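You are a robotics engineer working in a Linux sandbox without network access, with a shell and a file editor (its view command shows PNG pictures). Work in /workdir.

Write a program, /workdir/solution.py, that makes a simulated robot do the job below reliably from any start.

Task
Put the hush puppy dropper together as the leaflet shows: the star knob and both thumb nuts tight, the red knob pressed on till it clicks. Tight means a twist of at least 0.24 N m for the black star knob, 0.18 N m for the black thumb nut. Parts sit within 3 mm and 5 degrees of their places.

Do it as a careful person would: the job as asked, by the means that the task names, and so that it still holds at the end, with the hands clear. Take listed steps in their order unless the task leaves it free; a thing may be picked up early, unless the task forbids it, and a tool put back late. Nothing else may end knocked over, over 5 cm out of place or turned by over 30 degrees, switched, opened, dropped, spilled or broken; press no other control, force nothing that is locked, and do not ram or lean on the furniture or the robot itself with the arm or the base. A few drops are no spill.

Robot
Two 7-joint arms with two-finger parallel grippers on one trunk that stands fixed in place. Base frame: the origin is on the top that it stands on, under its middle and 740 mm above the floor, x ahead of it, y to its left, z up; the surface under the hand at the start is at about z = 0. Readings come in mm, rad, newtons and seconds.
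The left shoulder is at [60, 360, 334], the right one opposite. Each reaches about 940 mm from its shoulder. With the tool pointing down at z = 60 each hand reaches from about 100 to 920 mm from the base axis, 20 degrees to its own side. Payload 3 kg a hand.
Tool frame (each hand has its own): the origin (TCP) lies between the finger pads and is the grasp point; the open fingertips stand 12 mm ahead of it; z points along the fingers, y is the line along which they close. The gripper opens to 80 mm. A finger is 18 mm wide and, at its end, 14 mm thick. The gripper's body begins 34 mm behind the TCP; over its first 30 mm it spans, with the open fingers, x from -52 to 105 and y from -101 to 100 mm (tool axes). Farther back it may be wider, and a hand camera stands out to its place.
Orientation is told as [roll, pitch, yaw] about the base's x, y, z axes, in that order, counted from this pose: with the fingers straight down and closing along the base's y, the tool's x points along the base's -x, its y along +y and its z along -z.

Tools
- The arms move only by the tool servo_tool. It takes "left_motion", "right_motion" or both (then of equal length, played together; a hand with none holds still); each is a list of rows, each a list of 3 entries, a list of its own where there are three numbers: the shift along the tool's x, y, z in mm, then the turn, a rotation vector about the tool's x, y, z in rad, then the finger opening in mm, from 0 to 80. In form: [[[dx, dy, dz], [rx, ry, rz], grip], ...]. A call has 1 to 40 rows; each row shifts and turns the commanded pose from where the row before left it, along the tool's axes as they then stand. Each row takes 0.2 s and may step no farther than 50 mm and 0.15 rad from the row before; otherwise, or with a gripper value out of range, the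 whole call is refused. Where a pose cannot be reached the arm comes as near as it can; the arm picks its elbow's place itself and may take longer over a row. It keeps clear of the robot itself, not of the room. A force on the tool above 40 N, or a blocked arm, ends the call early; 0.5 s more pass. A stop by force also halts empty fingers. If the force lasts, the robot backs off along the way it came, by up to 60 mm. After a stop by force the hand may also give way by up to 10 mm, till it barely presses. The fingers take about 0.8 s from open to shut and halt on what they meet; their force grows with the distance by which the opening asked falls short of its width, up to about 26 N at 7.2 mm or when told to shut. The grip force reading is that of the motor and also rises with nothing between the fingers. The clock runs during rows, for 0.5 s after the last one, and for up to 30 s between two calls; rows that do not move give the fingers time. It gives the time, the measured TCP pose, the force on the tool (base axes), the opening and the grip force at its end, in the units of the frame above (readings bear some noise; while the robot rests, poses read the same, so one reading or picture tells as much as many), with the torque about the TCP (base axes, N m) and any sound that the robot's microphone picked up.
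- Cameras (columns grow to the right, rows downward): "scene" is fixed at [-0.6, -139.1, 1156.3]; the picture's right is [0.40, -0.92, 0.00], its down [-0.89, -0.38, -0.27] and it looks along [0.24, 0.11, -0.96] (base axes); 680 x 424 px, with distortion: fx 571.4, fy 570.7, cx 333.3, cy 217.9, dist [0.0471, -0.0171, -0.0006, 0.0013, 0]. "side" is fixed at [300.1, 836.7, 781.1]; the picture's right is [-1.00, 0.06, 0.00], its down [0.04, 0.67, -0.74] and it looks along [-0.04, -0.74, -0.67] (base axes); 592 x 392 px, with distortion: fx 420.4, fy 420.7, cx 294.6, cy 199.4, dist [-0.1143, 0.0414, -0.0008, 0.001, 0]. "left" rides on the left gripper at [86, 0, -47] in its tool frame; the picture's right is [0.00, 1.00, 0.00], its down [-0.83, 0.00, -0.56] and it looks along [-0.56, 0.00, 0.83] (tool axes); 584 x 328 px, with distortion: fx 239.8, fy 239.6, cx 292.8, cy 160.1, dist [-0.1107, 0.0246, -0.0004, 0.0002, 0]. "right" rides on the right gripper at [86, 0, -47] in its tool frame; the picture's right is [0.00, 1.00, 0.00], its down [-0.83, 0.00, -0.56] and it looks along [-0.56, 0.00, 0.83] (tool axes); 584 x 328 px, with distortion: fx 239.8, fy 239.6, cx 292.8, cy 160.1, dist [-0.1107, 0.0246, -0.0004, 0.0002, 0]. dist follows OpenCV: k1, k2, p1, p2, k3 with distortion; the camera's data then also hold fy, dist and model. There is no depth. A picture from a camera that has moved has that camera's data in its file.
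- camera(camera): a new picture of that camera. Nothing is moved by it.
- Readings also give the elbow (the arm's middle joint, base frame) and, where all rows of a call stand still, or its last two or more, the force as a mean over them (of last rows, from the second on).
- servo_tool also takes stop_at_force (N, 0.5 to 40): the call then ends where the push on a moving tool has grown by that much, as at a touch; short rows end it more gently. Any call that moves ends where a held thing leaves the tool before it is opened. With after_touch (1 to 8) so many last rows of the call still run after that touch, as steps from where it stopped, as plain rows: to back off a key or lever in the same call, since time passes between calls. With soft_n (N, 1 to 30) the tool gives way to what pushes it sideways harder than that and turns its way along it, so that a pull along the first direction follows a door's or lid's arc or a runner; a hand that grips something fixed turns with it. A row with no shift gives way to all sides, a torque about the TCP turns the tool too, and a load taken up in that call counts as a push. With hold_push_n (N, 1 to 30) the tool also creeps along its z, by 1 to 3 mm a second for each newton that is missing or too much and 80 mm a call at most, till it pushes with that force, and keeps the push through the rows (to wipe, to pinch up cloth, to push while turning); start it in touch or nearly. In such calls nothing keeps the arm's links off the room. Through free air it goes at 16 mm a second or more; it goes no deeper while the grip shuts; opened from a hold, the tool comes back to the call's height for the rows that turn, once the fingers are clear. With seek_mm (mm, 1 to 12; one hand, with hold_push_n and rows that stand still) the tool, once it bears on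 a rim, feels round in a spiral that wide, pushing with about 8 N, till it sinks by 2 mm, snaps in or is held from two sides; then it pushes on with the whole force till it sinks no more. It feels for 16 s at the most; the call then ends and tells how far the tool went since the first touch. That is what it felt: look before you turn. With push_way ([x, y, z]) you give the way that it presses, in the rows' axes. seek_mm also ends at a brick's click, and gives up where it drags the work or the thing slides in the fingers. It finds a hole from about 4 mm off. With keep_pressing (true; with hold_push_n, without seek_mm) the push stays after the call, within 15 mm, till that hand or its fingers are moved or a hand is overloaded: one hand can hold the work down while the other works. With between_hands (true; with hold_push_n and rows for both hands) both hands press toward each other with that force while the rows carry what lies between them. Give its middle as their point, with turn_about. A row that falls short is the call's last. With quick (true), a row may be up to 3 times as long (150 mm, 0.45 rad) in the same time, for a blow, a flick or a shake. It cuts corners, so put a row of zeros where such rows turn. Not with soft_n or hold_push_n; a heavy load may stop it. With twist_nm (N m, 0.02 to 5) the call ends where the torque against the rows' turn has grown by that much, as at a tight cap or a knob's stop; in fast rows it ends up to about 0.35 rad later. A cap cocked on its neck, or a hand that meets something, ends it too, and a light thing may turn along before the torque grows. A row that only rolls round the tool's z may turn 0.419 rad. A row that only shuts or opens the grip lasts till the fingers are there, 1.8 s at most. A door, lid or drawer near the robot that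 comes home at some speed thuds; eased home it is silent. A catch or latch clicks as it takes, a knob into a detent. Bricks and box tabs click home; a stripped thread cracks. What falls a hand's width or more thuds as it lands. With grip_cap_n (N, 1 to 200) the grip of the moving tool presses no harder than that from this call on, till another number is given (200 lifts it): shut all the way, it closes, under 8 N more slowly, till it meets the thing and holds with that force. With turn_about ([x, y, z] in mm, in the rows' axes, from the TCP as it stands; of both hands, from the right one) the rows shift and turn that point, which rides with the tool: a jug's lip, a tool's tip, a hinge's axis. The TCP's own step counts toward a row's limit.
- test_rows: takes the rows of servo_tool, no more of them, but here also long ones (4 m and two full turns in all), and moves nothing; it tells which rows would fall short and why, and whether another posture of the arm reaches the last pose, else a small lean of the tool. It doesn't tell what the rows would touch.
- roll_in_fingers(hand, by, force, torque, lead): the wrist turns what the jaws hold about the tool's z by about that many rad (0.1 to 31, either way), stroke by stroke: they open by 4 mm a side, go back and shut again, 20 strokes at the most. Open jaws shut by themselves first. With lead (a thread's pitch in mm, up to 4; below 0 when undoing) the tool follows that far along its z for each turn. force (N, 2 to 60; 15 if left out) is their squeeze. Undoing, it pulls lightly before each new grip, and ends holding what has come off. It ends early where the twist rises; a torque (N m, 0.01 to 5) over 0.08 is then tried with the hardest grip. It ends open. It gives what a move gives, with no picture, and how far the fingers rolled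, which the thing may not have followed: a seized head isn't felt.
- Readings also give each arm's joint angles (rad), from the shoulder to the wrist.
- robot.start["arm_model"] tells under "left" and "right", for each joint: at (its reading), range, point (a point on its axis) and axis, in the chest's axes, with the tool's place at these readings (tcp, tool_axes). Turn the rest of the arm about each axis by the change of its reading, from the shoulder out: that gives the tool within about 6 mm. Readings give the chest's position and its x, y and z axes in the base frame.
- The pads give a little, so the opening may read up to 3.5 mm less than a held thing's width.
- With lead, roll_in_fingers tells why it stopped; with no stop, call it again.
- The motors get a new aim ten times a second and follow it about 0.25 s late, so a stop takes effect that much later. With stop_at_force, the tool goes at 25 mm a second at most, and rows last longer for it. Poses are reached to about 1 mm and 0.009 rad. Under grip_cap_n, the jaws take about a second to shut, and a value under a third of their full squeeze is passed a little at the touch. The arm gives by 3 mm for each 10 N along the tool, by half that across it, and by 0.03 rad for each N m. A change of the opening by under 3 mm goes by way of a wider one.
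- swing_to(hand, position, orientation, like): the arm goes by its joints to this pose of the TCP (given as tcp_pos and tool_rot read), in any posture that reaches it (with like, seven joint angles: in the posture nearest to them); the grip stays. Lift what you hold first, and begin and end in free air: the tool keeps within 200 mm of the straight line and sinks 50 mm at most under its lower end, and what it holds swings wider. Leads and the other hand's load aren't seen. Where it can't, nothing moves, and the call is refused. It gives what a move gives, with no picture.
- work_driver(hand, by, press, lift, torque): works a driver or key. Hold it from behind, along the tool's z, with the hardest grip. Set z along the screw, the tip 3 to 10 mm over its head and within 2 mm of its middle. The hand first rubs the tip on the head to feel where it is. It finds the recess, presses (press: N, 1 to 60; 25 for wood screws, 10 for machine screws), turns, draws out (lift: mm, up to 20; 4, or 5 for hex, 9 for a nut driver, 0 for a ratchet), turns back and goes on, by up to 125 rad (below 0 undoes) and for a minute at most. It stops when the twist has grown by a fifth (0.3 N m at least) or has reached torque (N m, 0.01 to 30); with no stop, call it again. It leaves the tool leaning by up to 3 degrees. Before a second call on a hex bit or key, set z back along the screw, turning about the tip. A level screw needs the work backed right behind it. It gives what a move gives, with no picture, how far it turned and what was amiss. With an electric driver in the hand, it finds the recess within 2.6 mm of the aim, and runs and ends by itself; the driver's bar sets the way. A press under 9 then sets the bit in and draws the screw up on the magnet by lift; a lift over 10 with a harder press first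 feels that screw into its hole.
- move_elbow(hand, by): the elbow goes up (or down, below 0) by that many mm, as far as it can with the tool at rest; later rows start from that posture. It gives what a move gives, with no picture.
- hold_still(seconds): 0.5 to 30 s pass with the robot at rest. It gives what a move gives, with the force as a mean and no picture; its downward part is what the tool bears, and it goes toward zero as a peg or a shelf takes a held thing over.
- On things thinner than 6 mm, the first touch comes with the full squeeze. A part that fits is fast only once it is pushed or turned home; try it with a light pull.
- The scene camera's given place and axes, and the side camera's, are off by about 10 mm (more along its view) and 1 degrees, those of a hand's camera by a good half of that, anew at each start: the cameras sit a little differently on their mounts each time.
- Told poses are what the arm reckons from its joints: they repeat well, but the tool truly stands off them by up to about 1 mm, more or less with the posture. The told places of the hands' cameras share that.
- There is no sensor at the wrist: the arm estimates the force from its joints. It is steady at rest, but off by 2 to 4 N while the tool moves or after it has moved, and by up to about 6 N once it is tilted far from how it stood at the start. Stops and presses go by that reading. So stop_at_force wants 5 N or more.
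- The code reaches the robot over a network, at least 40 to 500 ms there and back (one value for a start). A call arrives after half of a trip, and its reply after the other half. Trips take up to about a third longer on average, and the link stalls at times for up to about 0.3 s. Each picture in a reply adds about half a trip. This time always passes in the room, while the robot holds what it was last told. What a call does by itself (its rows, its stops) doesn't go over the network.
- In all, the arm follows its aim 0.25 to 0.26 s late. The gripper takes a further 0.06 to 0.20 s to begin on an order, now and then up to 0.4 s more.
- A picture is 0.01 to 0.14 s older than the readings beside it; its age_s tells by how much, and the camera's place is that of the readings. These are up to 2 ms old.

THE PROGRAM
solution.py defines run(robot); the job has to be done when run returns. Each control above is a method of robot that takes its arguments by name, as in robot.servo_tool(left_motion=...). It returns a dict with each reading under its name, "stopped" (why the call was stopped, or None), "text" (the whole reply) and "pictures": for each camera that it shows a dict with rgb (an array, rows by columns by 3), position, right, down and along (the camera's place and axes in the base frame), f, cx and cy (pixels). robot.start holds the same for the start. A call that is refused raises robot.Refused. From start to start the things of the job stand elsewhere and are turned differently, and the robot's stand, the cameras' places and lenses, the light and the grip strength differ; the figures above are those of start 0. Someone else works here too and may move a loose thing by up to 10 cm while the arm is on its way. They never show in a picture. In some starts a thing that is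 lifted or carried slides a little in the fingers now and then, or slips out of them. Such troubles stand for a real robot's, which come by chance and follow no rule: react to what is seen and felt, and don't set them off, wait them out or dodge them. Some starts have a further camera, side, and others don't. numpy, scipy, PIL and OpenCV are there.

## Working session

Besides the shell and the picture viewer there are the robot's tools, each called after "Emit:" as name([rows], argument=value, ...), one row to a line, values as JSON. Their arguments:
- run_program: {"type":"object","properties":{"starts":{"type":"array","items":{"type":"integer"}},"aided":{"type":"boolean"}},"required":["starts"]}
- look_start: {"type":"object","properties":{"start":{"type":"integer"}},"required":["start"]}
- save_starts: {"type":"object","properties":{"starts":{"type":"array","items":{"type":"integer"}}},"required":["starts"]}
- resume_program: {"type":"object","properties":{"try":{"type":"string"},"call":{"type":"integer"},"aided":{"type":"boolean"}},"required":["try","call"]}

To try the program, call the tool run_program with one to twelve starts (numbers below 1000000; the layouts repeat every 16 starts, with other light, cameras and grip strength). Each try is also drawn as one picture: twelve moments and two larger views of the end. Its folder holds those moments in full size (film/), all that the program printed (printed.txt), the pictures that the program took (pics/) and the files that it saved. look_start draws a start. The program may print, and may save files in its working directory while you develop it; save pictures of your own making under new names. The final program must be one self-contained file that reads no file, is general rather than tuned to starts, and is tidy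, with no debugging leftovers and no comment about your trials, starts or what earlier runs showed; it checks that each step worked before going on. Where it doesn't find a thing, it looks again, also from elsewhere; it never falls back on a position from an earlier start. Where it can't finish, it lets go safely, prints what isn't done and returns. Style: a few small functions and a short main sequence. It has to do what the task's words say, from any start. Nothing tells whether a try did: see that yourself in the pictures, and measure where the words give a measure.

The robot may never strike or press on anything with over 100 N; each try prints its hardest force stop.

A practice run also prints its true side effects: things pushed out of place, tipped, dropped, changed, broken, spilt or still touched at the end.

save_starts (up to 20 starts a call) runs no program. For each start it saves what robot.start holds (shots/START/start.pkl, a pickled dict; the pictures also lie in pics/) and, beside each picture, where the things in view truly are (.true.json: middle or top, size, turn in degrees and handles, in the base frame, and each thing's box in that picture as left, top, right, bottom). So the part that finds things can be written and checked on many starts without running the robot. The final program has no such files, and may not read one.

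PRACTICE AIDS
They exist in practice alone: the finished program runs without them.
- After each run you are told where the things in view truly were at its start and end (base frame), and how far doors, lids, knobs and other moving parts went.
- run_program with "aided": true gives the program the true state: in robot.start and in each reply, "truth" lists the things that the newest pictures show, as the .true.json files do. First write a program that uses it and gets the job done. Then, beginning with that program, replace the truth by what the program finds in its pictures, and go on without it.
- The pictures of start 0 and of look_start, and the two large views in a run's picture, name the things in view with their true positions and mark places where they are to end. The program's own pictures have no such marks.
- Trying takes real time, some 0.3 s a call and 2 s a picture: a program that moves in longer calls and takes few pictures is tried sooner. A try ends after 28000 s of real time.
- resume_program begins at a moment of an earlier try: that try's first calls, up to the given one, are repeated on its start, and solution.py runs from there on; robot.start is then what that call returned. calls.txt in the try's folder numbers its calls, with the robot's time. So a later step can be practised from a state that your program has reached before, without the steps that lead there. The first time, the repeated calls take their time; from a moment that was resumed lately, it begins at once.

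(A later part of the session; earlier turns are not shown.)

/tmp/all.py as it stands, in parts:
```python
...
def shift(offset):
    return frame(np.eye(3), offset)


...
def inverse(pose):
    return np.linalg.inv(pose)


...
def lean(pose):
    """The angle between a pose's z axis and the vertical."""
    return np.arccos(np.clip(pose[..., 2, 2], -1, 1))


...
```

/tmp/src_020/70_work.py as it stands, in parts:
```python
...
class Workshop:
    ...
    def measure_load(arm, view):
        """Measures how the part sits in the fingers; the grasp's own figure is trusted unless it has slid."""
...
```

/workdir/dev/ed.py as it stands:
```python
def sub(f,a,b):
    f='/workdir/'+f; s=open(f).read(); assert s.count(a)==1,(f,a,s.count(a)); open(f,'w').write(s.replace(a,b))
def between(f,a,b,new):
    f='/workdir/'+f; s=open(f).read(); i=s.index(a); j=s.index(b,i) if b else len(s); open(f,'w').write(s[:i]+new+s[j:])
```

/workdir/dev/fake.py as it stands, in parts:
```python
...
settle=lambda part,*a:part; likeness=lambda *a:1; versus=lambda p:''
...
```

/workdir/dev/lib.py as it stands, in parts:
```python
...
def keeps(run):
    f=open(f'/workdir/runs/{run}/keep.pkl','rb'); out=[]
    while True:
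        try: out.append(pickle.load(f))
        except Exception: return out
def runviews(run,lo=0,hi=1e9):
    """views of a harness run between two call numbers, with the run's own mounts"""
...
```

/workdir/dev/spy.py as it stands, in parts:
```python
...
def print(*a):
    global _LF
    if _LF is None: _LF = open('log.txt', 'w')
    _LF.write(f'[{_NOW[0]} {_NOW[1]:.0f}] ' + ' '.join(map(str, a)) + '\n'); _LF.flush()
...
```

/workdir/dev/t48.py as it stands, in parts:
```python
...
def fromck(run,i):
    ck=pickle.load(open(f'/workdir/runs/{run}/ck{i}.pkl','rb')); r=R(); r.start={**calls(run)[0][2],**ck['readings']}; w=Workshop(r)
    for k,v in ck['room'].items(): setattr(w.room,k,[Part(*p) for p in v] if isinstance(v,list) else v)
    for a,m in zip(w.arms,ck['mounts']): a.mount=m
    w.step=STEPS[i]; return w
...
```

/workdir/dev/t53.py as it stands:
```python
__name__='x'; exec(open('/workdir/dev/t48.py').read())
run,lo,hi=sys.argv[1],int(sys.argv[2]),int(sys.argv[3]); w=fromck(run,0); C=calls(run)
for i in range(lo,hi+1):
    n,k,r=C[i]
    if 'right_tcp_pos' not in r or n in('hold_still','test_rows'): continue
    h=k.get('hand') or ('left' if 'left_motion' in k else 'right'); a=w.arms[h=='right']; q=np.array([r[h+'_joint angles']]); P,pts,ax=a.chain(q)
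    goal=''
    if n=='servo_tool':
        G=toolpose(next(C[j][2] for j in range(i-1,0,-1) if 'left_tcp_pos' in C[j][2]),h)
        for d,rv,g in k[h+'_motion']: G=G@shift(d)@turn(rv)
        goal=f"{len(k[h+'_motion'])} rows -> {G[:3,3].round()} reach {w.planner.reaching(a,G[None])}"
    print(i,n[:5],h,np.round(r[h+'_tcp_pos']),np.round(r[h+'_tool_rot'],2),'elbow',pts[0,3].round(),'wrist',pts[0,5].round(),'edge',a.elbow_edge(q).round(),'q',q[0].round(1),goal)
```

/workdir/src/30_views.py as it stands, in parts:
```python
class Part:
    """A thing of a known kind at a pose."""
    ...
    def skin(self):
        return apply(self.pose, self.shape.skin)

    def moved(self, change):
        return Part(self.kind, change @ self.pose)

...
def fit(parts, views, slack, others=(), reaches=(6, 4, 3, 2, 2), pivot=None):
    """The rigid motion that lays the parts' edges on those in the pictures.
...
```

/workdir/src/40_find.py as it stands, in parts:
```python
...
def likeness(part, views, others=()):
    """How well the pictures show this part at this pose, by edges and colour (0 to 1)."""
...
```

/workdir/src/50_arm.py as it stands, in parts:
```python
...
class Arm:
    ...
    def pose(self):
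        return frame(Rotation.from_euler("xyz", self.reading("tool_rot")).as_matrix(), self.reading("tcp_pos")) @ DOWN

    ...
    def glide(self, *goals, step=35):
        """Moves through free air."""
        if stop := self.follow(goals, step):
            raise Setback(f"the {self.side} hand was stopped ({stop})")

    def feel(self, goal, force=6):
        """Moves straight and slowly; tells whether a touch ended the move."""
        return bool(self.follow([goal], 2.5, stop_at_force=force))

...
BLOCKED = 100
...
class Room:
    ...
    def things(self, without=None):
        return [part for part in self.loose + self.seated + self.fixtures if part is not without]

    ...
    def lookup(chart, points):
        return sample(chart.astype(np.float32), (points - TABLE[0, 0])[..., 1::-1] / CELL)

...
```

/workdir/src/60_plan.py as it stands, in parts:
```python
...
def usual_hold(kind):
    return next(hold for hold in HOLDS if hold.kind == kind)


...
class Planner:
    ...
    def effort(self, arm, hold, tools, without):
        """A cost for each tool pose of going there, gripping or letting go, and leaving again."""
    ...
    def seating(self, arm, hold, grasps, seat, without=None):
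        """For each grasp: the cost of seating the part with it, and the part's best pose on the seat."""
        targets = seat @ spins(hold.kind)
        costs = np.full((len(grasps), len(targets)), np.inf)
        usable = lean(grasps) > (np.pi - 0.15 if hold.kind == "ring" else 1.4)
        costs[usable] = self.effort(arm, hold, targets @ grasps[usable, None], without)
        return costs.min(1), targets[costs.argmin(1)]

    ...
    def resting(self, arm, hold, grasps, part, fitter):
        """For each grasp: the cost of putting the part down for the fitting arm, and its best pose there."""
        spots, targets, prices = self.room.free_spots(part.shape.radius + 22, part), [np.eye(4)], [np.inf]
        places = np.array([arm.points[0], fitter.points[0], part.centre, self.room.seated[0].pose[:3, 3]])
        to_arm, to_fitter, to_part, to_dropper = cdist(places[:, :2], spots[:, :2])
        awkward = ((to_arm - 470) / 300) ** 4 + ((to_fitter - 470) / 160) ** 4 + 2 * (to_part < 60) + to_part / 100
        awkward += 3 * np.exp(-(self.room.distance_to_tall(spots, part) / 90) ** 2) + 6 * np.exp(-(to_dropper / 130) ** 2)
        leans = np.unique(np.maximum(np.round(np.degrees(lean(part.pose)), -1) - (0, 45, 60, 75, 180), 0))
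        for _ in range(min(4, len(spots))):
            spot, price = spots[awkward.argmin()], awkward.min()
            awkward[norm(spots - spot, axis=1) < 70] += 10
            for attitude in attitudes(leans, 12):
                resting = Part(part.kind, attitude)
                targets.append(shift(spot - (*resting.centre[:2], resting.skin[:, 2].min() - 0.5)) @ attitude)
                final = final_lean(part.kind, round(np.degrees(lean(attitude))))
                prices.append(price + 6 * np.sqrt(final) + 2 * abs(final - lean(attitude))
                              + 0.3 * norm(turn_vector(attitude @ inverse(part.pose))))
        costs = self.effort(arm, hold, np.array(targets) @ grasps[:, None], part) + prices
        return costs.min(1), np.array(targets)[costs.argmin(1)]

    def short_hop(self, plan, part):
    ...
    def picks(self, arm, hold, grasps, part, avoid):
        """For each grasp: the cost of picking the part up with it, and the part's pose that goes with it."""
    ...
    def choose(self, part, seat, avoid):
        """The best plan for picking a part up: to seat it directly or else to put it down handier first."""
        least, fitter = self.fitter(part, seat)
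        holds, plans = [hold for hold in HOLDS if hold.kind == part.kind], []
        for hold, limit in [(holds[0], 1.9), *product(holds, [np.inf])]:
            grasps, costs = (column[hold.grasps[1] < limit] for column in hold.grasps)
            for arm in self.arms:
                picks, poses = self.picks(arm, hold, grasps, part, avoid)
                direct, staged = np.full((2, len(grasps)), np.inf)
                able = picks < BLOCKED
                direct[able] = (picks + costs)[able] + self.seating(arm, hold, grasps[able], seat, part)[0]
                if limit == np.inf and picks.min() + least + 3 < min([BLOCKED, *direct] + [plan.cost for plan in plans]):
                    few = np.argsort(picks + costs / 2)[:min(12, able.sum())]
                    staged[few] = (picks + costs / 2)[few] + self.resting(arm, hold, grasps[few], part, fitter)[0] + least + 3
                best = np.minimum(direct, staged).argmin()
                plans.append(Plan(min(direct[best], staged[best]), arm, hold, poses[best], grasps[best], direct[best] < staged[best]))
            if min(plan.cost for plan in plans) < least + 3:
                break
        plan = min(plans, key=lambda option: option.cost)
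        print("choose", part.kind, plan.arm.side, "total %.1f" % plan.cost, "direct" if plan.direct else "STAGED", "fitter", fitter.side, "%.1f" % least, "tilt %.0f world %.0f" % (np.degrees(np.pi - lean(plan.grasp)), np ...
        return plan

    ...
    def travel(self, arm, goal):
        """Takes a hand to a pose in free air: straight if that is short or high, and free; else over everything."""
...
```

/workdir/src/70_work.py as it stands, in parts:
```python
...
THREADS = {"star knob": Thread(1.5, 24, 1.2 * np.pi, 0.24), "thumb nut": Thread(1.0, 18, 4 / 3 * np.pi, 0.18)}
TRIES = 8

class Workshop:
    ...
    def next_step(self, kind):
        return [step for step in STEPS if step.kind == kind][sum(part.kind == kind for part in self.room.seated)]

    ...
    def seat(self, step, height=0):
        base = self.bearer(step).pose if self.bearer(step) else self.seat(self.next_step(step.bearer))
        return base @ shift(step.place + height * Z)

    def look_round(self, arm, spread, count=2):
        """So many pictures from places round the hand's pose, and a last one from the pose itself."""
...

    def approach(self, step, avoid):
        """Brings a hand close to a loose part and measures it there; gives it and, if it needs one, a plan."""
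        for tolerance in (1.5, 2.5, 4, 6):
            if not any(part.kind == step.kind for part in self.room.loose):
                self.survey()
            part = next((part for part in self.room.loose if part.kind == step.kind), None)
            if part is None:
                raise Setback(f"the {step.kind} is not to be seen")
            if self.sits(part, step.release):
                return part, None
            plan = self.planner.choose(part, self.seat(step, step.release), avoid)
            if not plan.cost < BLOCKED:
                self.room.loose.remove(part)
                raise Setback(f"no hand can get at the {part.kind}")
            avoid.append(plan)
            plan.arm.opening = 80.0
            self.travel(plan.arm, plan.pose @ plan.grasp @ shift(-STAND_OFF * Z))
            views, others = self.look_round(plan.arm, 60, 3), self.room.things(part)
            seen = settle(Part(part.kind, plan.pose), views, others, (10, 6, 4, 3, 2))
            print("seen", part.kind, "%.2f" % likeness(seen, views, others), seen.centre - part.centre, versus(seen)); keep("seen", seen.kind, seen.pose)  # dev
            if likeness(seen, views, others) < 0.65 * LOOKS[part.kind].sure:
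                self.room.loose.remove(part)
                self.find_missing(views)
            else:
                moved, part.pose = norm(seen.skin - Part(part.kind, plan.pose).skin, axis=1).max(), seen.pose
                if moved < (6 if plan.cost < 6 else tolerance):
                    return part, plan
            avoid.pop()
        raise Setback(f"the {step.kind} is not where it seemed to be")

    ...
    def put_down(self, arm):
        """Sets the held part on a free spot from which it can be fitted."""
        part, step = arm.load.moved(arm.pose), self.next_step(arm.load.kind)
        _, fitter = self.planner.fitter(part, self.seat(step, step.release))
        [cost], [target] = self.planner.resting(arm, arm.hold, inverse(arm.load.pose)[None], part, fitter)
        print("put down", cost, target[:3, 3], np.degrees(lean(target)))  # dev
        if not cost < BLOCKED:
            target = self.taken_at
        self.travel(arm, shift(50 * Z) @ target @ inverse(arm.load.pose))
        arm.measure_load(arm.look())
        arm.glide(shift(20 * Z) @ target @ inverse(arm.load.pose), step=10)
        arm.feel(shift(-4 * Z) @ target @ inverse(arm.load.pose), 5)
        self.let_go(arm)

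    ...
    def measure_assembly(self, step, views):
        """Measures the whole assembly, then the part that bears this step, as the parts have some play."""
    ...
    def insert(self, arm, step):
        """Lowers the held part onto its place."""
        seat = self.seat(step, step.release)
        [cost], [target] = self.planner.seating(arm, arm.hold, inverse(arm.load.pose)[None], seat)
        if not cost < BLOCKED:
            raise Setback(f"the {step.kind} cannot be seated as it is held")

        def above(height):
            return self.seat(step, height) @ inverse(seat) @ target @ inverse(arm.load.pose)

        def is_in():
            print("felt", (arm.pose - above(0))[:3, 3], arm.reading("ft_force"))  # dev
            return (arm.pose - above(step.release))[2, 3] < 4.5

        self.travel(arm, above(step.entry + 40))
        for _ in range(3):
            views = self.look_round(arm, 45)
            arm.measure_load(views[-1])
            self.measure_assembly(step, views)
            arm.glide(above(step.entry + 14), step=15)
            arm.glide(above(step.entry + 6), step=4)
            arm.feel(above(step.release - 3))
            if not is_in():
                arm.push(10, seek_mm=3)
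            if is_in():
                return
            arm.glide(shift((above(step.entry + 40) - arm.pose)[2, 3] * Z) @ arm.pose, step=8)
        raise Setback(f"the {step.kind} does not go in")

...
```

View /workdir/v/a.png

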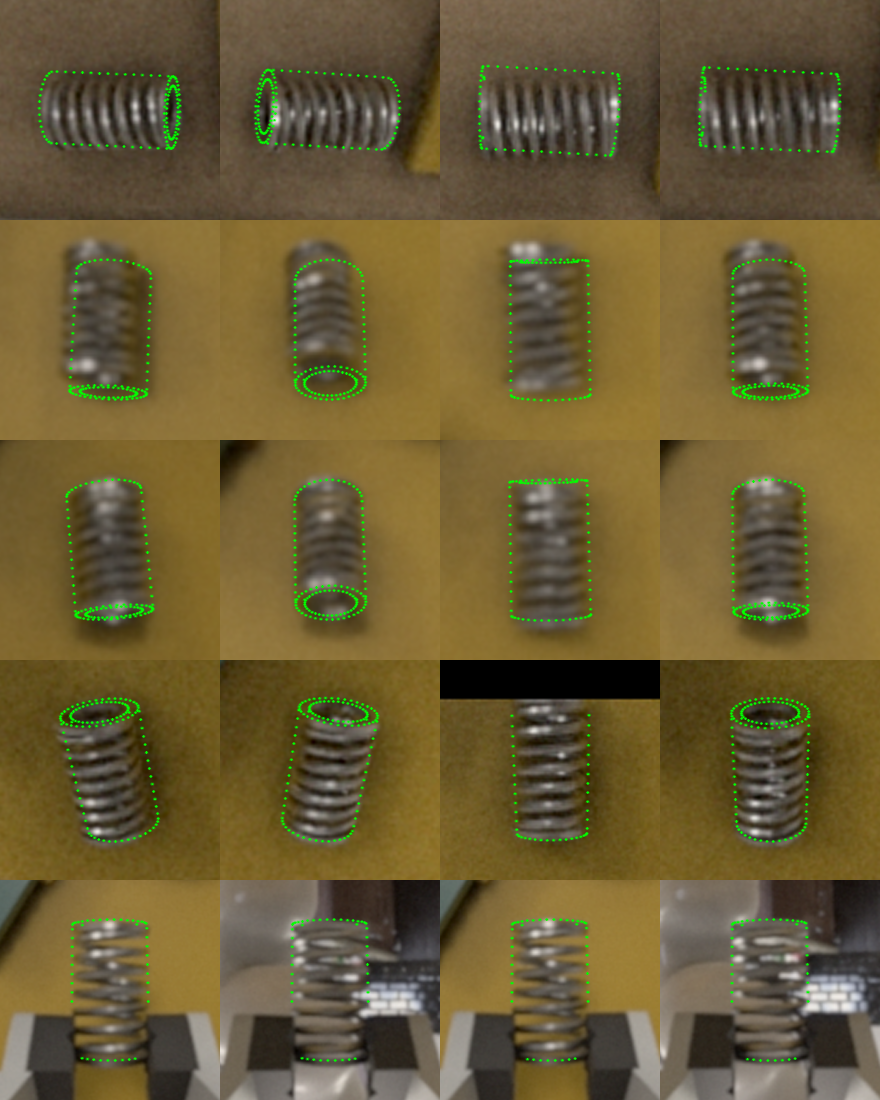

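```bash
cd /workdir && export OMP_NUM_THREADS=1 OPENBLAS_NUM_THREADS=1 && cat > /tmp/e.py <<'E'
exec(open('/workdir/dev/ed.py').read())
f='src/60_plan.py'
sub(f,'''        """For each grasp: the cost of putting the part down for the fitting arm, and its best pose there."""''',
'''        """Poses in which the part could be put down for the fitting arm, and their costs with each grasp."""''')
sub(f,'''        costs = self.effort(arm, hold, np.array(targets) @ grasps[:, None], part) + prices
        return costs.min(1), np.array(targets)[costs.argmin(1)]
''','''        return np.array(targets), self.effort(arm, hold, np.array(targets) @ grasps[:, None], part) + prices

    def best_rest(self, arm, seat, otherwise):
        """The pose in which to put the held part down; if it stays lying, so that it can be seated from there."""
        part, hold = arm.load.moved(arm.pose), usual_hold(arm.load.kind)
        _, fitter = self.fitter(part, seat)
        targets, [costs] = self.resting(arm, arm.hold, inverse(arm.load.pose)[None], part, fitter)
        grasps = hold.grasps[0][self.seating(fitter, hold, hold.grasps[0], seat)[0] < 8]
        best, least = otherwise, BLOCKED
        for cost, target in sorted(zip(costs, targets), key=lambda option: option[0]):
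            if cost + 1 < least and lean(target) > 1.2:
                cost += self.picks(fitter, hold, grasps, Part(part.kind, target), [])[0].min(initial=4)
            elif cost + 1 >= least:
                break
            if cost < least:
                best, least = target, cost
        print("put down", least, best[:3, 3], np.degrees(lean(best)))  # dev
        return best
''')
sub(f,"self.resting(arm, hold, grasps[few], part, fitter)[0] + least + 3","self.resting(arm, hold, grasps[few], part, fitter)[1].min(1) + least + 3")
f='src/70_work.py'
between(f,'''        part, step = arm.load.moved(arm.pose), self.next_step(arm.load.kind)
''','''        self.travel(arm, shift(50 * Z) @ target @ inverse(arm.load.pose))''','''        step = self.next_step(arm.load.kind)
        target = self.planner.best_rest(arm, self.seat(step, step.release), self.taken_at)
''')
E
python3 /tmp/e.py; cat dev/plan.py | head -30; cat dev/fake.py; cat dev/t55.py
```

```text
# offline planning test on a run's survey
exec(open('/workdir/dev/lib.py').read())
class R: pass
import builtins
def shop(run):
    global print
    r=R(); r.start=calls(run)[0][2]; w=Workshop(r); fn=f'/workdir/runs/{run}/room.pkl'
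    if not os.path.exists(fn):
        print=lambda *a:None
        V=loadviews(run,n=8)[:15]; w.find_missing(V)
        for p in truthparts(shottruth(int(run.split('start')[1]))):
            if p.kind=='hopper' and not any(q.kind=='hopper' and norm(q.centre-p.centre)<40 for q in w.room.loose):
                builtins.print('hopper missed'); w.room.loose=[q for q in w.room.loose if q.kind!='hopper']+[Part('hopper',p.pose@turn(-X*np.radians(p.tilt),51.5*Z))]
        w.add_pegs(); w.room.chart(V); print=builtins.print
        pickle.dump({k:[(p.kind,p.pose) for p in v] if isinstance(v,list) else v for k,v in vars(w.room).items()},open(fn,'wb'))
    for k,v in pickle.load(open(fn,'rb')).items(): setattr(w.room,k,[Part(*p) for p in v] if isinstance(v,list) else v)
    return w
if __name__=='__main__' and 'NOMAIN' not in globals():
  for run in sys.argv[1:]:
    w=shop(run); T=time.time()
    print=lambda *a: float(a[3].split()[1])>5 and builtins.print(run[9:],*a[1:],part.centre.round(),round(np.degrees(lean(part.pose))))
    for step in STEPS:
        part=next((p for p in w.room.loose if p.kind==step.kind),None)
        if part:
            try: w.planner.choose(part,w.seat(step,step.release),[])
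            except Setback as e: pass
            w.room.loose.remove(part)
        else: builtins.print(run,'no',step.kind)
        w.room.seated.append(Part(step.kind,w.seat(step)))
# kinematic end-to-end test without pictures: fake.py RUNS
NOMAIN=1
exec(open('/workdir/dev/plan.py').read())
class Fake:
    class Refused(Exception): pass
    def __init__(s,w): s.w=w; s.A={a.side:a for a in w.arms}; s.t=0; s.worst=[]
    def put(s,h,P,g=None,q=None):
        a=s.A[h]; q=a.postures(P[None])[0] if q is None else [q]; r={f'{h}_tcp_pos':P[:3,3],f'{h}_tool_rot':Rotation.from_matrix((P@DOWN)[:3,:3]).as_euler('xyz'),f'{h}_joint angles':q[0],'stopped':None,'text':''}
        if g is not None: r[f'{h}_gripper_width']=max(g,a.hold.width if a.hold else 0)
        return r
    def servo_tool(s,**k):
        h='left' if 'left_motion' in k else 'right'; a=s.A[h]; P=a.pose; W=[P]
        for d,r,g in k[h+'_motion']:
            assert norm(d)<=50 and (norm(r)<=.15 or abs(r[2])<=.419 and norm(r[:2])==0); P=P@shift(d)@turn(r); W.append(P)
        s.t+=.2*len(W)+.9; Q=a.track(np.array(W)[None],a.joints)[0]; s.check(a,W,Q); return s.put(h,P,g,Q[-1])
    def check(s,a,W,Q):
        W=np.array(W)[1:]; Q=Q[1:]; st=s.w.planner.strain(a,Q); e=a.elbow_edge(Q).min(); sp=a.spare_angles(Q).min(0); err=norm((a.chain(Q)[0]-W)[:,:3,3],axis=1).max()
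        if st.max()>=BLOCKED or sp.min()<.101 or err>3: s.worst.append(f"strain {a.side} {W[st.argmax(),:3,3].round()} {st.max():.0f} edge {e:.0f} q{sp.argmin()+1} {sp.min():.2f} err {err:.0f}")
    def swing_to(s,hand,position,orientation,like):
        P=frame(Rotation.from_euler('xyz',orientation).as_matrix(),position)@DOWN; s.t+=2.5; a=s.A[hand]; Q=np.linspace(a.joints,like,15); W=a.chain(Q)[0]; s.check(a,W,Q)
        if (d:=np.ptp(W[:,:3,3],axis=0)).max()>60: s.worst.append(f"swing strays {d.round()}")
        return s.put(hand,P,None,np.array(like))
    def test_rows(s,**k): assert len(list(k.values())[0])<=40; return {'text':'every row is in reach'}
def fakeshop(run):
    w=shop(run); f=Fake(w)
    for a in w.arms: a.robot=f; a.look=lambda:None
    w.look_round=lambda *a:[None]; Arm.measure_load=w.measure_assembly=lambda *a:None
    def inspect(arm,step,part,hi=0): 
        seats=w.seat(step)@spins(part.kind); part.pose=seats[norm(seats-part.pose,axis=(1,2)).argmin()]; return True
    w.inspect=inspect; w.tighten=w.square_up=w.press_home=lambda *a:True
    go=w.let_go
    def let_go(arm):
        had=arm.load; go(arm)
        if had and 0.05<lean((p:=w.room.loose[0]).pose)<0.9:
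            p.pose=shift((*p.centre[:2],p.skin[:,2].min()-.5))
    w.let_go=let_go
    feel=Arm.feel
    return w,f
settle=lambda part,*a:part; likeness=lambda *a:1; versus=lambda p:''
Arm.feel=lambda s,goal,force=6:bool(s.follow([shift((4 if force==5 else 3)*Z)@goal if s.load else goal],25))
def show(*a):
    t=' '.join(map(str,a))
    if t.startswith('choose') and float(a[3].split()[1])>7 or t.startswith('cruise') and float(a[3])>3 or t.startswith(("Setback","A view","make room")): builtins.print('  ',t[:150])
if __name__=='__main__' and 'NOFAKE' not in globals():
  for run in sys.argv[1:]:
    w,f=fakeshop(run); T=time.time(); print=show; builtins.print(run)
    for a in w.arms: a.readings.update(f.put(a.side,view_pose(*SURVEY[a.side][-1]) if a.side=='right' else PARKS['left']))
    for step in STEPS:
        TRIES=5
        try: w.assemble(step)
        except Setback as e:
            builtins.print('   FAILED',step.kind); w.room.seated.append(Part(step.kind,w.seat(step)))
            if any(a.load for a in w.arms):
                for a in w.arms: a.load=a.hold=None
            else: w.room.loose.remove(next(p for p in w.room.loose if p.kind==step.kind))
        if f.worst: builtins.print('  ',step.kind,f.worst[:2]); f.worst=[]
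    builtins.print('   sim %.0f cpu %.0f'%(f.t,time.time()-T))
NOFAKE=1
exec(open('/workdir/dev/fake.py').read())
import traceback
run,n=sys.argv[1],int(sys.argv[2]); w,f=fakeshop(run)
for a in w.arms: a.readings.update(f.put(a.side,PARKS[a.side]))
for step in STEPS[:n]:
    w.room.loose.remove(next(p for p in w.room.loose if p.kind==step.kind)); w.room.seated.append(Part(step.kind,w.seat(step)))
print([(p.kind,p.centre.round(),round(np.degrees(lean(p.pose)))) for p in w.room.loose],w.room.seated[0].pose[:3,3])
chk=Fake.check
def check(s,a,W,Q):
    chk(s,a,W,Q)
    if s.worst:
        print(s.worst,[x.name for x in traceback.extract_stack()][-8:-4],W[0][:3,3],W[-1][:3,3],W[-1][:3,2]); s.worst=[]
        sp=a.spheres(Q); print(cKDTree(w.room.skins()[::5]).query(sp[:,:18])[0].min(1),cKDTree(w.room.skins()).query(sp[:,:18])[0].min(1), w.planner.strain(a,Q))
Fake.check=check
for step in STEPS[n:n+2]: w.assemble(step)
```

```bash
cd /workdir && export OMP_NUM_THREADS=1 OPENBLAS_NUM_THREADS=1 && cat > /tmp/e.py <<'E'
exec(open('/workdir/dev/ed.py').read())
f='src/60_plan.py'
between(f,'''        best, least = otherwise, BLOCKED
''','''        print("put down"''','''        best, least = otherwise, BLOCKED
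        for cost, target in sorted(zip(costs, targets), key=lambda option: option[0]):
            if cost + 1 > least:
                break
            if lean(target) > 1.2:
                cost += self.picks(fitter, hold, grasps, Part(part.kind, target), [])[0].min(initial=12)
            if cost < least:
                best, least = target, cost
''')
f='src/70_work.py'
sub(f,'''            seen = settle(Part(part.kind, plan.pose), views, others, (10, 6, 4, 3, 2))
''','''            seen = self.measure_loose(Part(part.kind, plan.pose), views, others)
''')
sub(f,'''    def approach(self, step, avoid):''','''    def measure_loose(self, part, views, others):
        """The part fitted to close views. The coils of a lying spring do not tell its height, but the floor does."""
        part = settle(part, views, others, (10, 6, 4, 3, 2))
        sunk = self.room.lookup(self.room.floor, part.skin).min() + 0.2 - part.skin[:, 2].min()
        if part.kind == "spring" and abs(part.pose[2, 2]) < 0.1 and sunk > -3:
            part = part.moved(shift(sunk * Z))
            part = part.moved(fit([part], views, (15, 15, 1e-3, 1e-4, 1e-4, 0.5), others))
        return part

    def approach(self, step, avoid):''')
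sub(f,"TRIES = 8","TRIES = 12")
sub(f,'''        for _ in range(3):
            views = self.look_round(arm, 45)
            arm.measure_load(views[-1])
            self.measure_assembly(step, views)
            arm.glide(above(step.entry + 14), step=15)
            arm.glide(above(step.entry + 6), step=4)
            arm.feel(above(step.release - 3))
''','''        # The part's place between the pads is known least well along them, so later attempts aim to either side.
        for aside in shift(np.outer((0, 0, 2, -2), np.cross(arm.pose[:3, 1], Z))):
            views = self.look_round(arm, 45)
            arm.measure_load(views[-1])
            self.measure_assembly(step, views)
            arm.glide(aside @ above(step.entry + 14), step=15)
            arm.glide(aside @ above(step.entry + 6), step=4)
            arm.feel(aside @ above(step.release - 3))
''')
E
python3 /tmp/e.py
cat > /tmp/a.py <<'E'
__name__='x'
exec(open('/workdir/dev/t48.py').read())
for run in ('025_start52','023_start36','021_start20','020_start4'):
  w=fromck(run,7); K=[k for k in keeps(run) if k[1]=='seen' and k[2]=='spring']
  for k in K:
    V=runviews(run,k[0]-16,k[0])[-4:]; p=Part('spring',k[3]); others=[o for o in w.room.things() if o.kind!='spring']
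    T=[t for t in V[-1].truth if t.kind=='spring'][0]
    q=w.measure_loose(p,V,others); ax=p.pose[:3,2]; B=np.array([ax,np.cross(Z,ax),Z])
    print(run,k[0],round(np.degrees(lean(q.pose))),B@(p.centre-T.mid),B@(q.centre-T.mid),'%.2f %.2f'%(likeness(p,V,others),likeness(q,V,others)),T.mid)
E
python3 /tmp/a.py; time python3 dev/t55.py 025_start52 7 | cut -c1-170; python3 dev/t53.py 025_start50 228 243 | cut -c1-200;  dev/L 025_start50 2 3 170 | head -40
```

```text
025_start52 728 90 [-0.54  2.09  0.74] [-0.55  2.16  0.76] 0.59 0.59 [ 461. -188.    9.]
025_start52 745 90 [ 0.01  2.57 -0.24] [0.06 2.97 0.71] 0.59 0.58 [ 461. -188.    9.]
025_start52 762 90 [-0.31  2.19  0.43] [-0.42  2.1   0.75] 0.58 0.55 [ 461. -188.    9.]
025_start52 808 90 [ 3.4   2.45 -3.99] [4.51 1.17 0.7 ] 0.51 0.44 [ 374. -110.   17.]
025_start52 840 90 [ 0.68 -0.06  0.54] [ 0.58 -0.09  0.82] 0.68 0.68 [ 374. -109.   17.]
025_start52 861 90 [0.5  0.13 0.38] [0.46 0.32 0.81] 0.61 0.61 [ 374. -109.   17.]
025_start52 902 90 [0.11 0.53 0.69] [0.11 0.51 0.71] 0.59 0.59 [415. -64.  17.]
025_start52 948 90 [-1.6   0.28 -2.54] [-0.16  0.14  0.74] 0.61 0.60 [ 366. -100.   17.]
025_start52 1047 90 [0.42 0.18 1.  ] [0.42 0.1  0.81] 0.69 0.69 [370. -96.  17.]
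025_start52 1073 90 [-0.67  0.28 -2.27] [0.46 0.04 0.72] 0.63 0.61 [370. -96.  17.]
025_start52 1172 90 [ 1.21  0.81 -3.16] [ 0.37 -0.03  0.79] 0.63 0.65 [370. -96.  17.]
025_start52 1189 90 [ 0.69  0.52 -1.67] [ 0.43 -0.17  0.77] 0.63 0.68 [370. -96.  17.]
025_start52 1235 90 [0.77 0.16 0.91] [ 0.67 -0.07  0.7 ] 0.53 0.52 [425. -70.  17.]
025_start52 1261 90 [-0.03 -0.68 -1.06] [-0.23 -0.77  0.73] 0.69 0.63 [425. -70.  17.]
023_start36 984 90 [-0.03  1.97 -0.15] [0.02 1.74 0.7 ] 0.55 0.53 [ 461. -188.    9.]
023_start36 1001 90 [-0.19 -2.02  0.32] [-0.41 -2.91  0.75] 0.56 0.54 [ 461. -188.    9.]
023_start36 1018 90 [ 0.68 -1.9  -1.04] [ 0.89 -2.61  0.81] 0.55 0.54 [ 461. -188.    9.]
023_start36 1035 90 [0.03 2.01 1.22] [-0.01  1.84  0.79] 0.56 0.55 [ 461. -188.    9.]
023_start36 1081 90 [ 0.63 -0.06  0.32] [ 0.63 -0.25  0.77] 0.64 0.63 [ 419. -115.   17.]
023_start36 1098 90 [ 0.58 -0.63  0.27] [ 0.58 -0.8   0.76] 0.66 0.65 [ 419. -115.   17.]
023_start36 1115 90 [0.4  0.2  0.32] [0.38 0.13 0.72] 0.65 0.65 [ 419. -115.   17.]
023_start36 1131 90 [ 0.55  0.24 -0.14] [ 0.5  -0.18  0.72] 0.67 0.66 [ 419. -115.   17.]
023_start36 1147 90 [0.39 0.11 0.29] [ 0.38 -0.06  0.81] 0.70 0.67 [ 419. -115.   17.]
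023_start36 1164 90 [ 0.45 -0.34  0.22] [ 0.34 -1.2   0.82] 0.71 0.67 [ 419. -115.   17.]
023_start36 1181 90 [0.34 0.23 0.09] [0.3  0.24 0.81] 0.66 0.63 [ 419. -115.   17.]
023_start36 1198 90 [ 0.37 -0.12  0.43] [ 0.33 -0.19  0.77] 0.66 0.64 [ 419. -115.   17.]
023_start36 1214 90 [ 0.42 -0.45  0.45] [ 0.4  -0.39  0.73] 0.69 0.67 [ 419. -115.   17.]
023_start36 1230 90 [ 0.42 -0.14  0.03] [ 0.37 -0.15  0.74] 0.63 0.61 [ 419. -115.   17.]
023_start36 1246 90 [ 0.5  -0.56  0.14] [ 0.41 -0.45  0.78] 0.65 0.64 [ 419. -115.   17.]
023_start36 1262 90 [ 0.4  -0.65 -0.18] [ 0.31 -0.27  0.73] 0.64 0.62 [ 419. -115.   17.]
023_start36 1278 90 [ 0.45 -0.51  0.04] [ 0.39 -0.57  0.75] 0.65 0.63 [ 419. -115.   17.]
023_start36 1294 90 [ 0.61 -1.11  0.22] [ 0.56 -0.89  0.73] 0.63 0.64 [ 419. -115.   17.]
023_start36 1310 90 [ 0.43 -0.4   0.1 ] [ 0.41 -0.51  0.77] 0.67 0.65 [ 419. -115.   17.]
023_start36 1327 90 [0.49 0.04 0.19] [ 0.45 -0.23  0.82] 0.68 0.67 [ 419. -115.   17.]
023_start36 1344 90 [ 0.54 -0.    0.04] [ 0.52 -0.36  0.82] 0.65 0.64 [ 419. -115.   17.]
023_start36 1361 90 [ 0.49 -0.75  0.36] [ 0.47 -0.89  0.77] 0.70 0.67 [ 419. -115.   17.]
023_start36 1378 90 [ 0.39 -0.47  0.73] [ 0.38 -0.55  0.76] 0.67 0.66 [ 419. -115.   17.]
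023_start36 1394 90 [ 0.42 -0.39  0.59] [ 0.39 -0.23  0.73] 0.66 0.66 [ 419. -115.   17.]
023_start36 1411 90 [ 0.49 -0.53  0.06] [ 0.5  -0.9   0.74] 0.70 0.69 [ 419. -115.   17.]
023_start36 1427 90 [ 0.46 -0.24  0.33] [ 0.44 -0.33  0.72] 0.70 0.69 [ 419. -115.   17.]
023_start36 1443 90 [ 0.41 -0.59  0.66] [ 0.41 -0.67  0.76] 0.67 0.66 [ 419. -115.   17.]
023_start36 1459 90 [ 0.59 -0.86  0.37] [ 0.59 -0.94  0.74] 0.69 0.68 [ 419. -115.   17.]
023_start36 1476 90 [ 0.34 -0.23  0.02] [ 0.32 -0.46  0.75] 0.66 0.64 [ 419. -115.   17.]
023_start36 1492 90 [ 0.33 -0.26  0.1 ] [ 0.3  -0.36  0.71] 0.65 0.63 [ 419. -115.   17.]
023_start36 1508 90 [ 0.64 -0.27  0.44] [ 0.64 -0.29  0.73] 0.65 0.65 [ 419. -115.   17.]
023_start36 1524 90 [ 0.56 -0.01  0.4 ] [ 0.56 -0.05  0.71] 0.67 0.66 [ 419. -115.   17.]
021_start20 686 90 [ 1.2  -0.35  1.21] [ 1.22 -0.22  0.8 ] 0.61 0.61 [ 461. -188.    9.]
021_start20 699 90 [-0.86  2.85 -0.37] [-0.86  3.59  0.79] 0.60 0.58 [ 461. -188.    9.]
021_start20 712 83 [ 2.5  -1.14 -2.51] [ 3.18 -1.5  -2.  ] 0.52 0.60 [ 461. -188.    9.]
021_start20 842 90 [ 1.4  -2.42 -0.55] [ 1.32 -3.6   0.76] 0.59 0.56 [ 461. -188.    9.]
021_start20 855 90 [-0.    1.78 -1.96] [0.11 3.48 0.81] 0.55 0.55 [ 461. -188.    9.]
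021_start20 975 90 [ 1.58 -1.67 -1.64] [ 1.42 -3.02  0.74] 0.55 0.54 [ 461. -188.    9.]
021_start20 1098 90 [-0.88  2.12 -0.56] [-0.95  2.97  0.8 ] 0.58 0.57 [ 461. -188.    9.]
021_start20 1116 90 [46.02 64.4   8.28] [48.   64.23  0.81] 0.27 0.37 [ 461. -188.    9.]
021_start20 1138 80 [ 61.38 -10.2    9.17] [ 62.98 -10.79  10.48] 0.36 0.40 [ 461. -188.    9.]
021_start20 1155 48 [ 7.46 -3.07 10.89] [ 7.18 -3.16 10.69] 0.37 0.38 [ 461. -188.    9.]
021_start20 1172 90 [-0.82  2.26 -0.88] [-1.16  3.26  0.78] 0.58 0.53 [ 461. -188.    9.]
021_start20 1299 90 [ 0.99  0.05 -1.56] [-0.02  3.13  0.7 ] 0.55 0.55 [ 461. -188.    9.]
021_start20 1425 90 [-0.44  2.28  0.41] [-0.56  2.32  0.75] 0.57 0.57 [ 461. -188.    9.]
hopper missed
[('bridge', array([310., -35.,  20.]), 0), ('red knob', array([139.,  80.,  20.]), 0), ('thumb nut', array([318., 103.,   8.]), 0), ('thumb nut', array([ 337., -215.,    
choose spring left total 2.3 direct fitter right 1.3 tilt 30 world 30 [ 0. -2. 31.]
cruise left 0 0.1 [[290.0, 660.0, 390.0], [403.0, 457.0, 192.0], [395.0, 380.0, 185.0]] [ 0.3  0.  -0.3  0.  -0.  -0.   0.3]
seen spring 1.00 [0. 0. 0.] 
gripped 19.4 0.1 [0. 0. 0.]
cruise left 0 0.0 [[361.0, 360.0, 256.0], [359.0, 238.0, 306.0], [347.0, 198.0, 312.0]] [ 0.3  0.  -0.3  0.  -0.1 -0.   0.1]
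felt [ 0. -0.  8.] [0. 0. 0.]
felt [ 0. -0.  8.] [0. 0. 0.]
choose bridge right total 1.1 direct fitter right 0.9 tilt 0 world 0 [ 0.  0. 13.]
cruise left 0 0.1 [[387.0, 198.0, 285.0], [376.0, 565.0, 285.0], [290.0, 660.0, 390.0]] [-0.6  0.   0.6  0.   0.3 -0.  -0.5]
cruise right 0 0.2 [[340.0, -385.0, 390.0], [369.0, -118.0, 187.0], [310.0, -35.0, 187.0]] [ 0.5  0.  -0.5  0.  -0.2 -0.  -0.4]
seen bridge 1.00 [0. 0. 0.] 
gripped 24.0 0.1 [0. 0. 0.]
cruise right 0 0.0 [[310.0, -35.0, 82.0], [352.0, 152.0, 288.0], [344.0, 198.0, 294.0]] [ 0.1 -0.  -0.1  0.   0.  -0.   0.2]
felt [0. 0. 0.] [0. 0. 0.]
felt [0. 0. 0.] [0. 0. 0.]
230 servo right [363. 146. 202.] [-0.    0.03 -0.03] elbow [ 150. -217.  614.] wrist [322.  72. 411.] edge [-313.] q [1.  0.3 0.  2.  0.  0.8 1. ] 3 rows -> [363. 146. 202.] reach [0.01]
233 servo right [364. 197. 186.] [-0.01  0.03 -0.03] elbow [ 166. -181.  586.] wrist [328. 122. 395.] edge [-275.] q [ 1.   0.4  0.1  1.9 -0.   0.9  1.1] 2 rows -> [365. 196. 186.] reach [0.01]
236 servo right [365. 196. 187.] [-0.    0.03 -0.03] elbow [ 165. -182.  587.] wrist [328. 120. 395.] edge [-276.] q [ 1.   0.4  0.1  1.9 -0.   0.9  1.1] 1 rows -> [365. 196. 187.] reach [0.01]
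238 servo right [ 477. -138.  187.] [-0.    0.02 -0.6 ] elbow [ 136. -319.  649.] wrist [ 402. -179.  395.] edge [-437.] q [ 0.7  0.  -0.2  2.5  0.   0.7  1.1] 12 rows -> [ 476. -137.  188.] reach [0.
239 swing right [ 476. -138.  188.] [0.01 0.01 0.57] elbow [ 135. -319.  649.] wrist [ 400. -179.  395.] edge [-437.] q [ 0.7  0.  -0.2  2.5  0.   0.7 -0.1] 
240 servo right [ 380. -308.  326.] [ 0.01 -0.    0.18] elbow [ -77. -420.  624.] wrist [ 295. -332.  532.] edge [-543.] q [ 0.3 -0.7 -0.2  2.7 -0.1  1.1  0.1] 12 rows -> [ 340. -385.  390.] reach [0.
241 servo right [ 494. -195.  390.] [0.   0.   0.17] elbow [  52. -368.  660.] wrist [ 413. -227.  597.] edge [-489.] q [ 0.4 -0.3 -0.1  2.2 -0.   1.2  0.2] 5 rows -> [ 494. -195.  390.] reach [0.03]
243 servo right [ 494. -195.  390.] [0.   0.   0.18] elbow [  51. -369.  660.] wrist [ 412. -228.  597.] edge [-490.] q [ 0.4 -0.3 -0.1  2.2 -0.   1.2  0.2] 12 rows -> [ 494. -195.  390.] reach [0.03]
[235 378] ===== 2 star knob
[235 378] choose star knob left total 1.3 direct fitter right 0.0 tilt 0 world 0 [1. 0. 20.]
[237 383] cruise right 1 0.2 [[365.0, 196.0, 187.0], [476.0, -137.0, 188.0], [340.0, -385.0, 390.0]] [-0.5 -0. 0.5 0. -0. -0. -1.2]
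[240 393] STOP servo_tool stopped in row 10 (right hand): the arm was blocked; the commanded pose is now the measured one
[240 393] NOTE the right forearm leant on something, up to 37 N 
[240 393] Setback with the star knob: the right hand was stopped (stopped in row 10 (right hand): the arm was blocked; the commanded pose is now the measured one)
[240 393] choose star knob left total 1.3 direct fitter right 0.0 tilt 15 world 15 [1. 0. 20.]
[242 398] cruise right 4 0.2 [[494.0, -195.0, 390.0], [494.0, -195.0, 390.0], [340.0, -385.0, 390.0]] [-0.3 -0. 0.3 -0. 0.1 0. -0.3]
[247 407] cruise left 1 0.2 [[290.0, 659.0, 390.0], [568.0, 294.0, 193.0], [294.0, -204.0, 187.0]] [1.1 0. -1. -0. 0.1 -0. -3.2]
[266 436] seen star knob 0.64 [-0.45 0.08 -0.77] at [301.6 -223.3 -0.1] lean 0.0 | err [-0.4 0.7 -0.1] tilt 0
[271 444] gripped 34.1 27.7 [-1. 0.5 -0.1]
[274 447] load [-0. -0.17 -0.03] [-0. -0.01 0.01] 0.58 -> 0.63 at [301.7 -222.9 49.9] lean 0.0 | err [-0.3 0.1 -0.1] tilt 0
[276 449] cruise left 0 0.1 [[302.0, -223.0, 90.0], [441.0, 95.0, 193.0], [423.0, 194.0, 177.0]] [-0.3 -0. 0.3 0. -0. -0. 3.4]
[290 470] load [-0.01 -0.08 0.1] [0. 0.02 -0.01] 0.68 -> 0.72 at [424.1 194.1 156.1] lean 0.6 | err [0.1 0. 0.1] tilt 2
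[290 470] adjust stand 3 [-0.36 0.09 -0.] 0.58 at [318.5 197.8 -0.] lean 0.0 | err [0.5 -0.3 -0.5] tilt 0
[290 470] adjust stand 3 [0.03 -0.02 -0.47] 0.59 at [318.5 197.8 -0.5] lean 0.0 | err [0.5 -0.3 -1.] tilt 0
[290 470] adjust stand 1 [-0.24 -0.17 -0.02] 0.65 at [318.3 197.7 -0.5] lean 0.0 | err [0.2 -0.4 -1.] tilt 0
[293 475] felt [-0.27 0.75 8.12] [-3.2 4.2 1.2]
[293 475] felt [-0.27 0.75 8.12] [-3.2 4.2 1.2]
[306 488] adjust stand 3 [0.57 -0.03 -0.] 0.63 at [318.8 197.6 0.] lean 0.0 | err [0.8 -0.5 -0.5] tilt 0
[306 488] adjust stand 3 [-0.01 0.03 -0.2] 0.63 at [318.8 197.7 -0.2] lean 0.0 | err [0.8 -0.4 -0.7] tilt 0
[306 488] adjust stand 1 [-0.18 -0.03 -0.01] 0.65 at [318.6 197.6 -0.2] lean 0.0 | err [0.6 -0.5 -0.7] tilt 0
[306 488] seated star knob [-0.3 0.14 7.02] 0.64 at [423.3 194.5 110.8] lean 0.0 | err [0.3 0.5 -0.2] tilt 0
[308 493] cruise left 0 0.1 [[444.0, 192.0, 210.0], [430.0, 195.0, 196.0], [423.0, 195.0, 187.0]] [-0.1 0. 0.1 -0. 0. 0. 0.8]
[316 509] P shut [423. 194.6 127.6] q7 1.05 yaw 36 w 35.0 [-1.8 1.7 0.5] 0.07 | [423.0, 194.0, 125.0] 72.0 0 (-27.0, 0)
[317 512] P turn False [423.5 194.5 126.8] q7 -2.72 yaw 180 w 35.0 [1.6 5.7 -0.7] 0.0 | [423.0, 194.0, 125.0] -144.0 0 (-27.0, 0)
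[321 519] P shut [423. 194.5 127.5] q7 1.03 yaw 35 w 35.3 [-1.6 0.9 -0.4] 0.0 | [423.0, 194.0, 125.0] -144.0 0 (-27.0, 0)
[322 522] P turn False [423.1 194.5 126.7] q7 -2.73 yaw 179 w 35.3 [-2.1 7.1 2.] 0.15 | [423.0, 194.0, 124.0] 0.0 0 (-27.0, 0)
[326 528] P shut [423.2 194.4 128.6] q7 1.01 yaw 34 w 35.0 [0.8 -0.3 -0.3] 0.09 | [423.0, 194.0, 124.0] -1.0 0 (-27.0, 0)
[327 531] P turn False [423.1 194.5 127.7] q7 -2.75 yaw 178 w 35.0 [-3.2 3.8 2.8] 0.0 | [423.0, 194.0, 123.0] 143.0 0 (-27.0, 0)
[331 538] P shut [423.9 195.1 126.9] q7 1.00 yaw 34 w 34.7 [-1.6 -0.6 -0.1] 0.02 | [423.0, 194.0, 123.0] 143.0 0 (-27.0, 0)
[332 541] P turn False [422.2 194.6 126.2] q7 -2.76 yaw 177 w 34.7 [-9.3 2. 1.7] -0.09 | [423.0, 194.0, 122.0] -73.0 0 (-27.0, 0)
[336 548] P shut [422.8 194.3 128.] q7 1.00 yaw 33 w 34.1 [-1.5 1.1 0.4] 0.06 | [423.0, 194.0, 122.0] -74.0 0 (-27.0, 0)
[337 550] P turn False [423.6 194.5 127.4] q7 -2.77 yaw 177 w 34.1 [-3.3 4.2 -0.5] -0.02 | [423.0, 194.0, 122.0] 70.0 0 (-27.0, 0)
[341 557] P shut [423.5 194.6 128.1] q7 0.97 yaw 32 w 34.4 [-0.7 1.4 0.2] -0.07 | [423.0, 195.0, 122.0] 71.0 0 (-27.0, 0)
[342 560] P turn False [423.4 194.7 127.3] q7 -2.78 yaw 176 w 34.4 [-2.9 3.6 0.4] 0.04 | [423.0, 195.0, 121.0] -145.0 0 (-27.0, 0)
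[346 567] P shut [423.3 194.5 127.7] q7 0.98 yaw 32 w 35.0 [-1.9 1.3 -0.3] -0.04 | [423.0, 195.0, 121.0] -145.0 0 (-27.0, 0)
[347 569] P turn False [423.3 194.6 127.1] q7 -2.79 yaw 176 w 35.0 [-2.5 4.3 0.7] -0.07 | [423.0, 194.0, 120.0] -2.0 0 (-27.0, 0)
[351 577] P shut [423.1 194.5 128.8] q7 0.96 yaw 31 w 35.0 [-1.7 -0.1 0.] 0.05 | [423.0, 195.0, 120.0] -2.0 0 (-27.0, 0)
[352 580] P turn False [423.3 194.5 127.7] q7 -2.81 yaw 175 w 34.7 [2.8 4.6 -0.5] 0.09 | [423.0, 195.0, 119.0] 141.0 0 (-27.0, 0)Traceback (most recent call last):
  File "/tmp/a.py", line 4, in <module>
    w=fromck(run,7); K=[k for k in keeps(run) if k[1]=='seen' and k[2]=='spring']
  File "<string>", line 4, in fromck
FileNotFoundError: [Errno 2] No such file or directory: '/workdir/runs/020_start4/ck7.pkl'

real	0m18.501s
user	0m19.110s
sys	0m0.452s
```

```bash
cd /workdir; cat dev/t53.py
```

```text
__name__='x'; exec(open('/workdir/dev/t48.py').read())
run,lo,hi=sys.argv[1],int(sys.argv[2]),int(sys.argv[3]); w=fromck(run,0); C=calls(run)
for i in range(lo,hi+1):
    n,k,r=C[i]
    if 'right_tcp_pos' not in r or n in('hold_still','test_rows'): continue
    h=k.get('hand') or ('left' if 'left_motion' in k else 'right'); a=w.arms[h=='right']; q=np.array([r[h+'_joint angles']]); P,pts,ax=a.chain(q)
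    goal=''
    if n=='servo_tool':
        G=toolpose(next(C[j][2] for j in range(i-1,0,-1) if 'left_tcp_pos' in C[j][2]),h)
        for d,rv,g in k[h+'_motion']: G=G@shift(d)@turn(rv)
        goal=f"{len(k[h+'_motion'])} rows -> {G[:3,3].round()} reach {w.planner.reaching(a,G[None])}"
    print(i,n[:5],h,np.round(r[h+'_tcp_pos']),np.round(r[h+'_tool_rot'],2),'elbow',pts[0,3].round(),'wrist',pts[0,5].round(),'edge',a.elbow_edge(q).round(),'q',q[0].round(1),goal)
```

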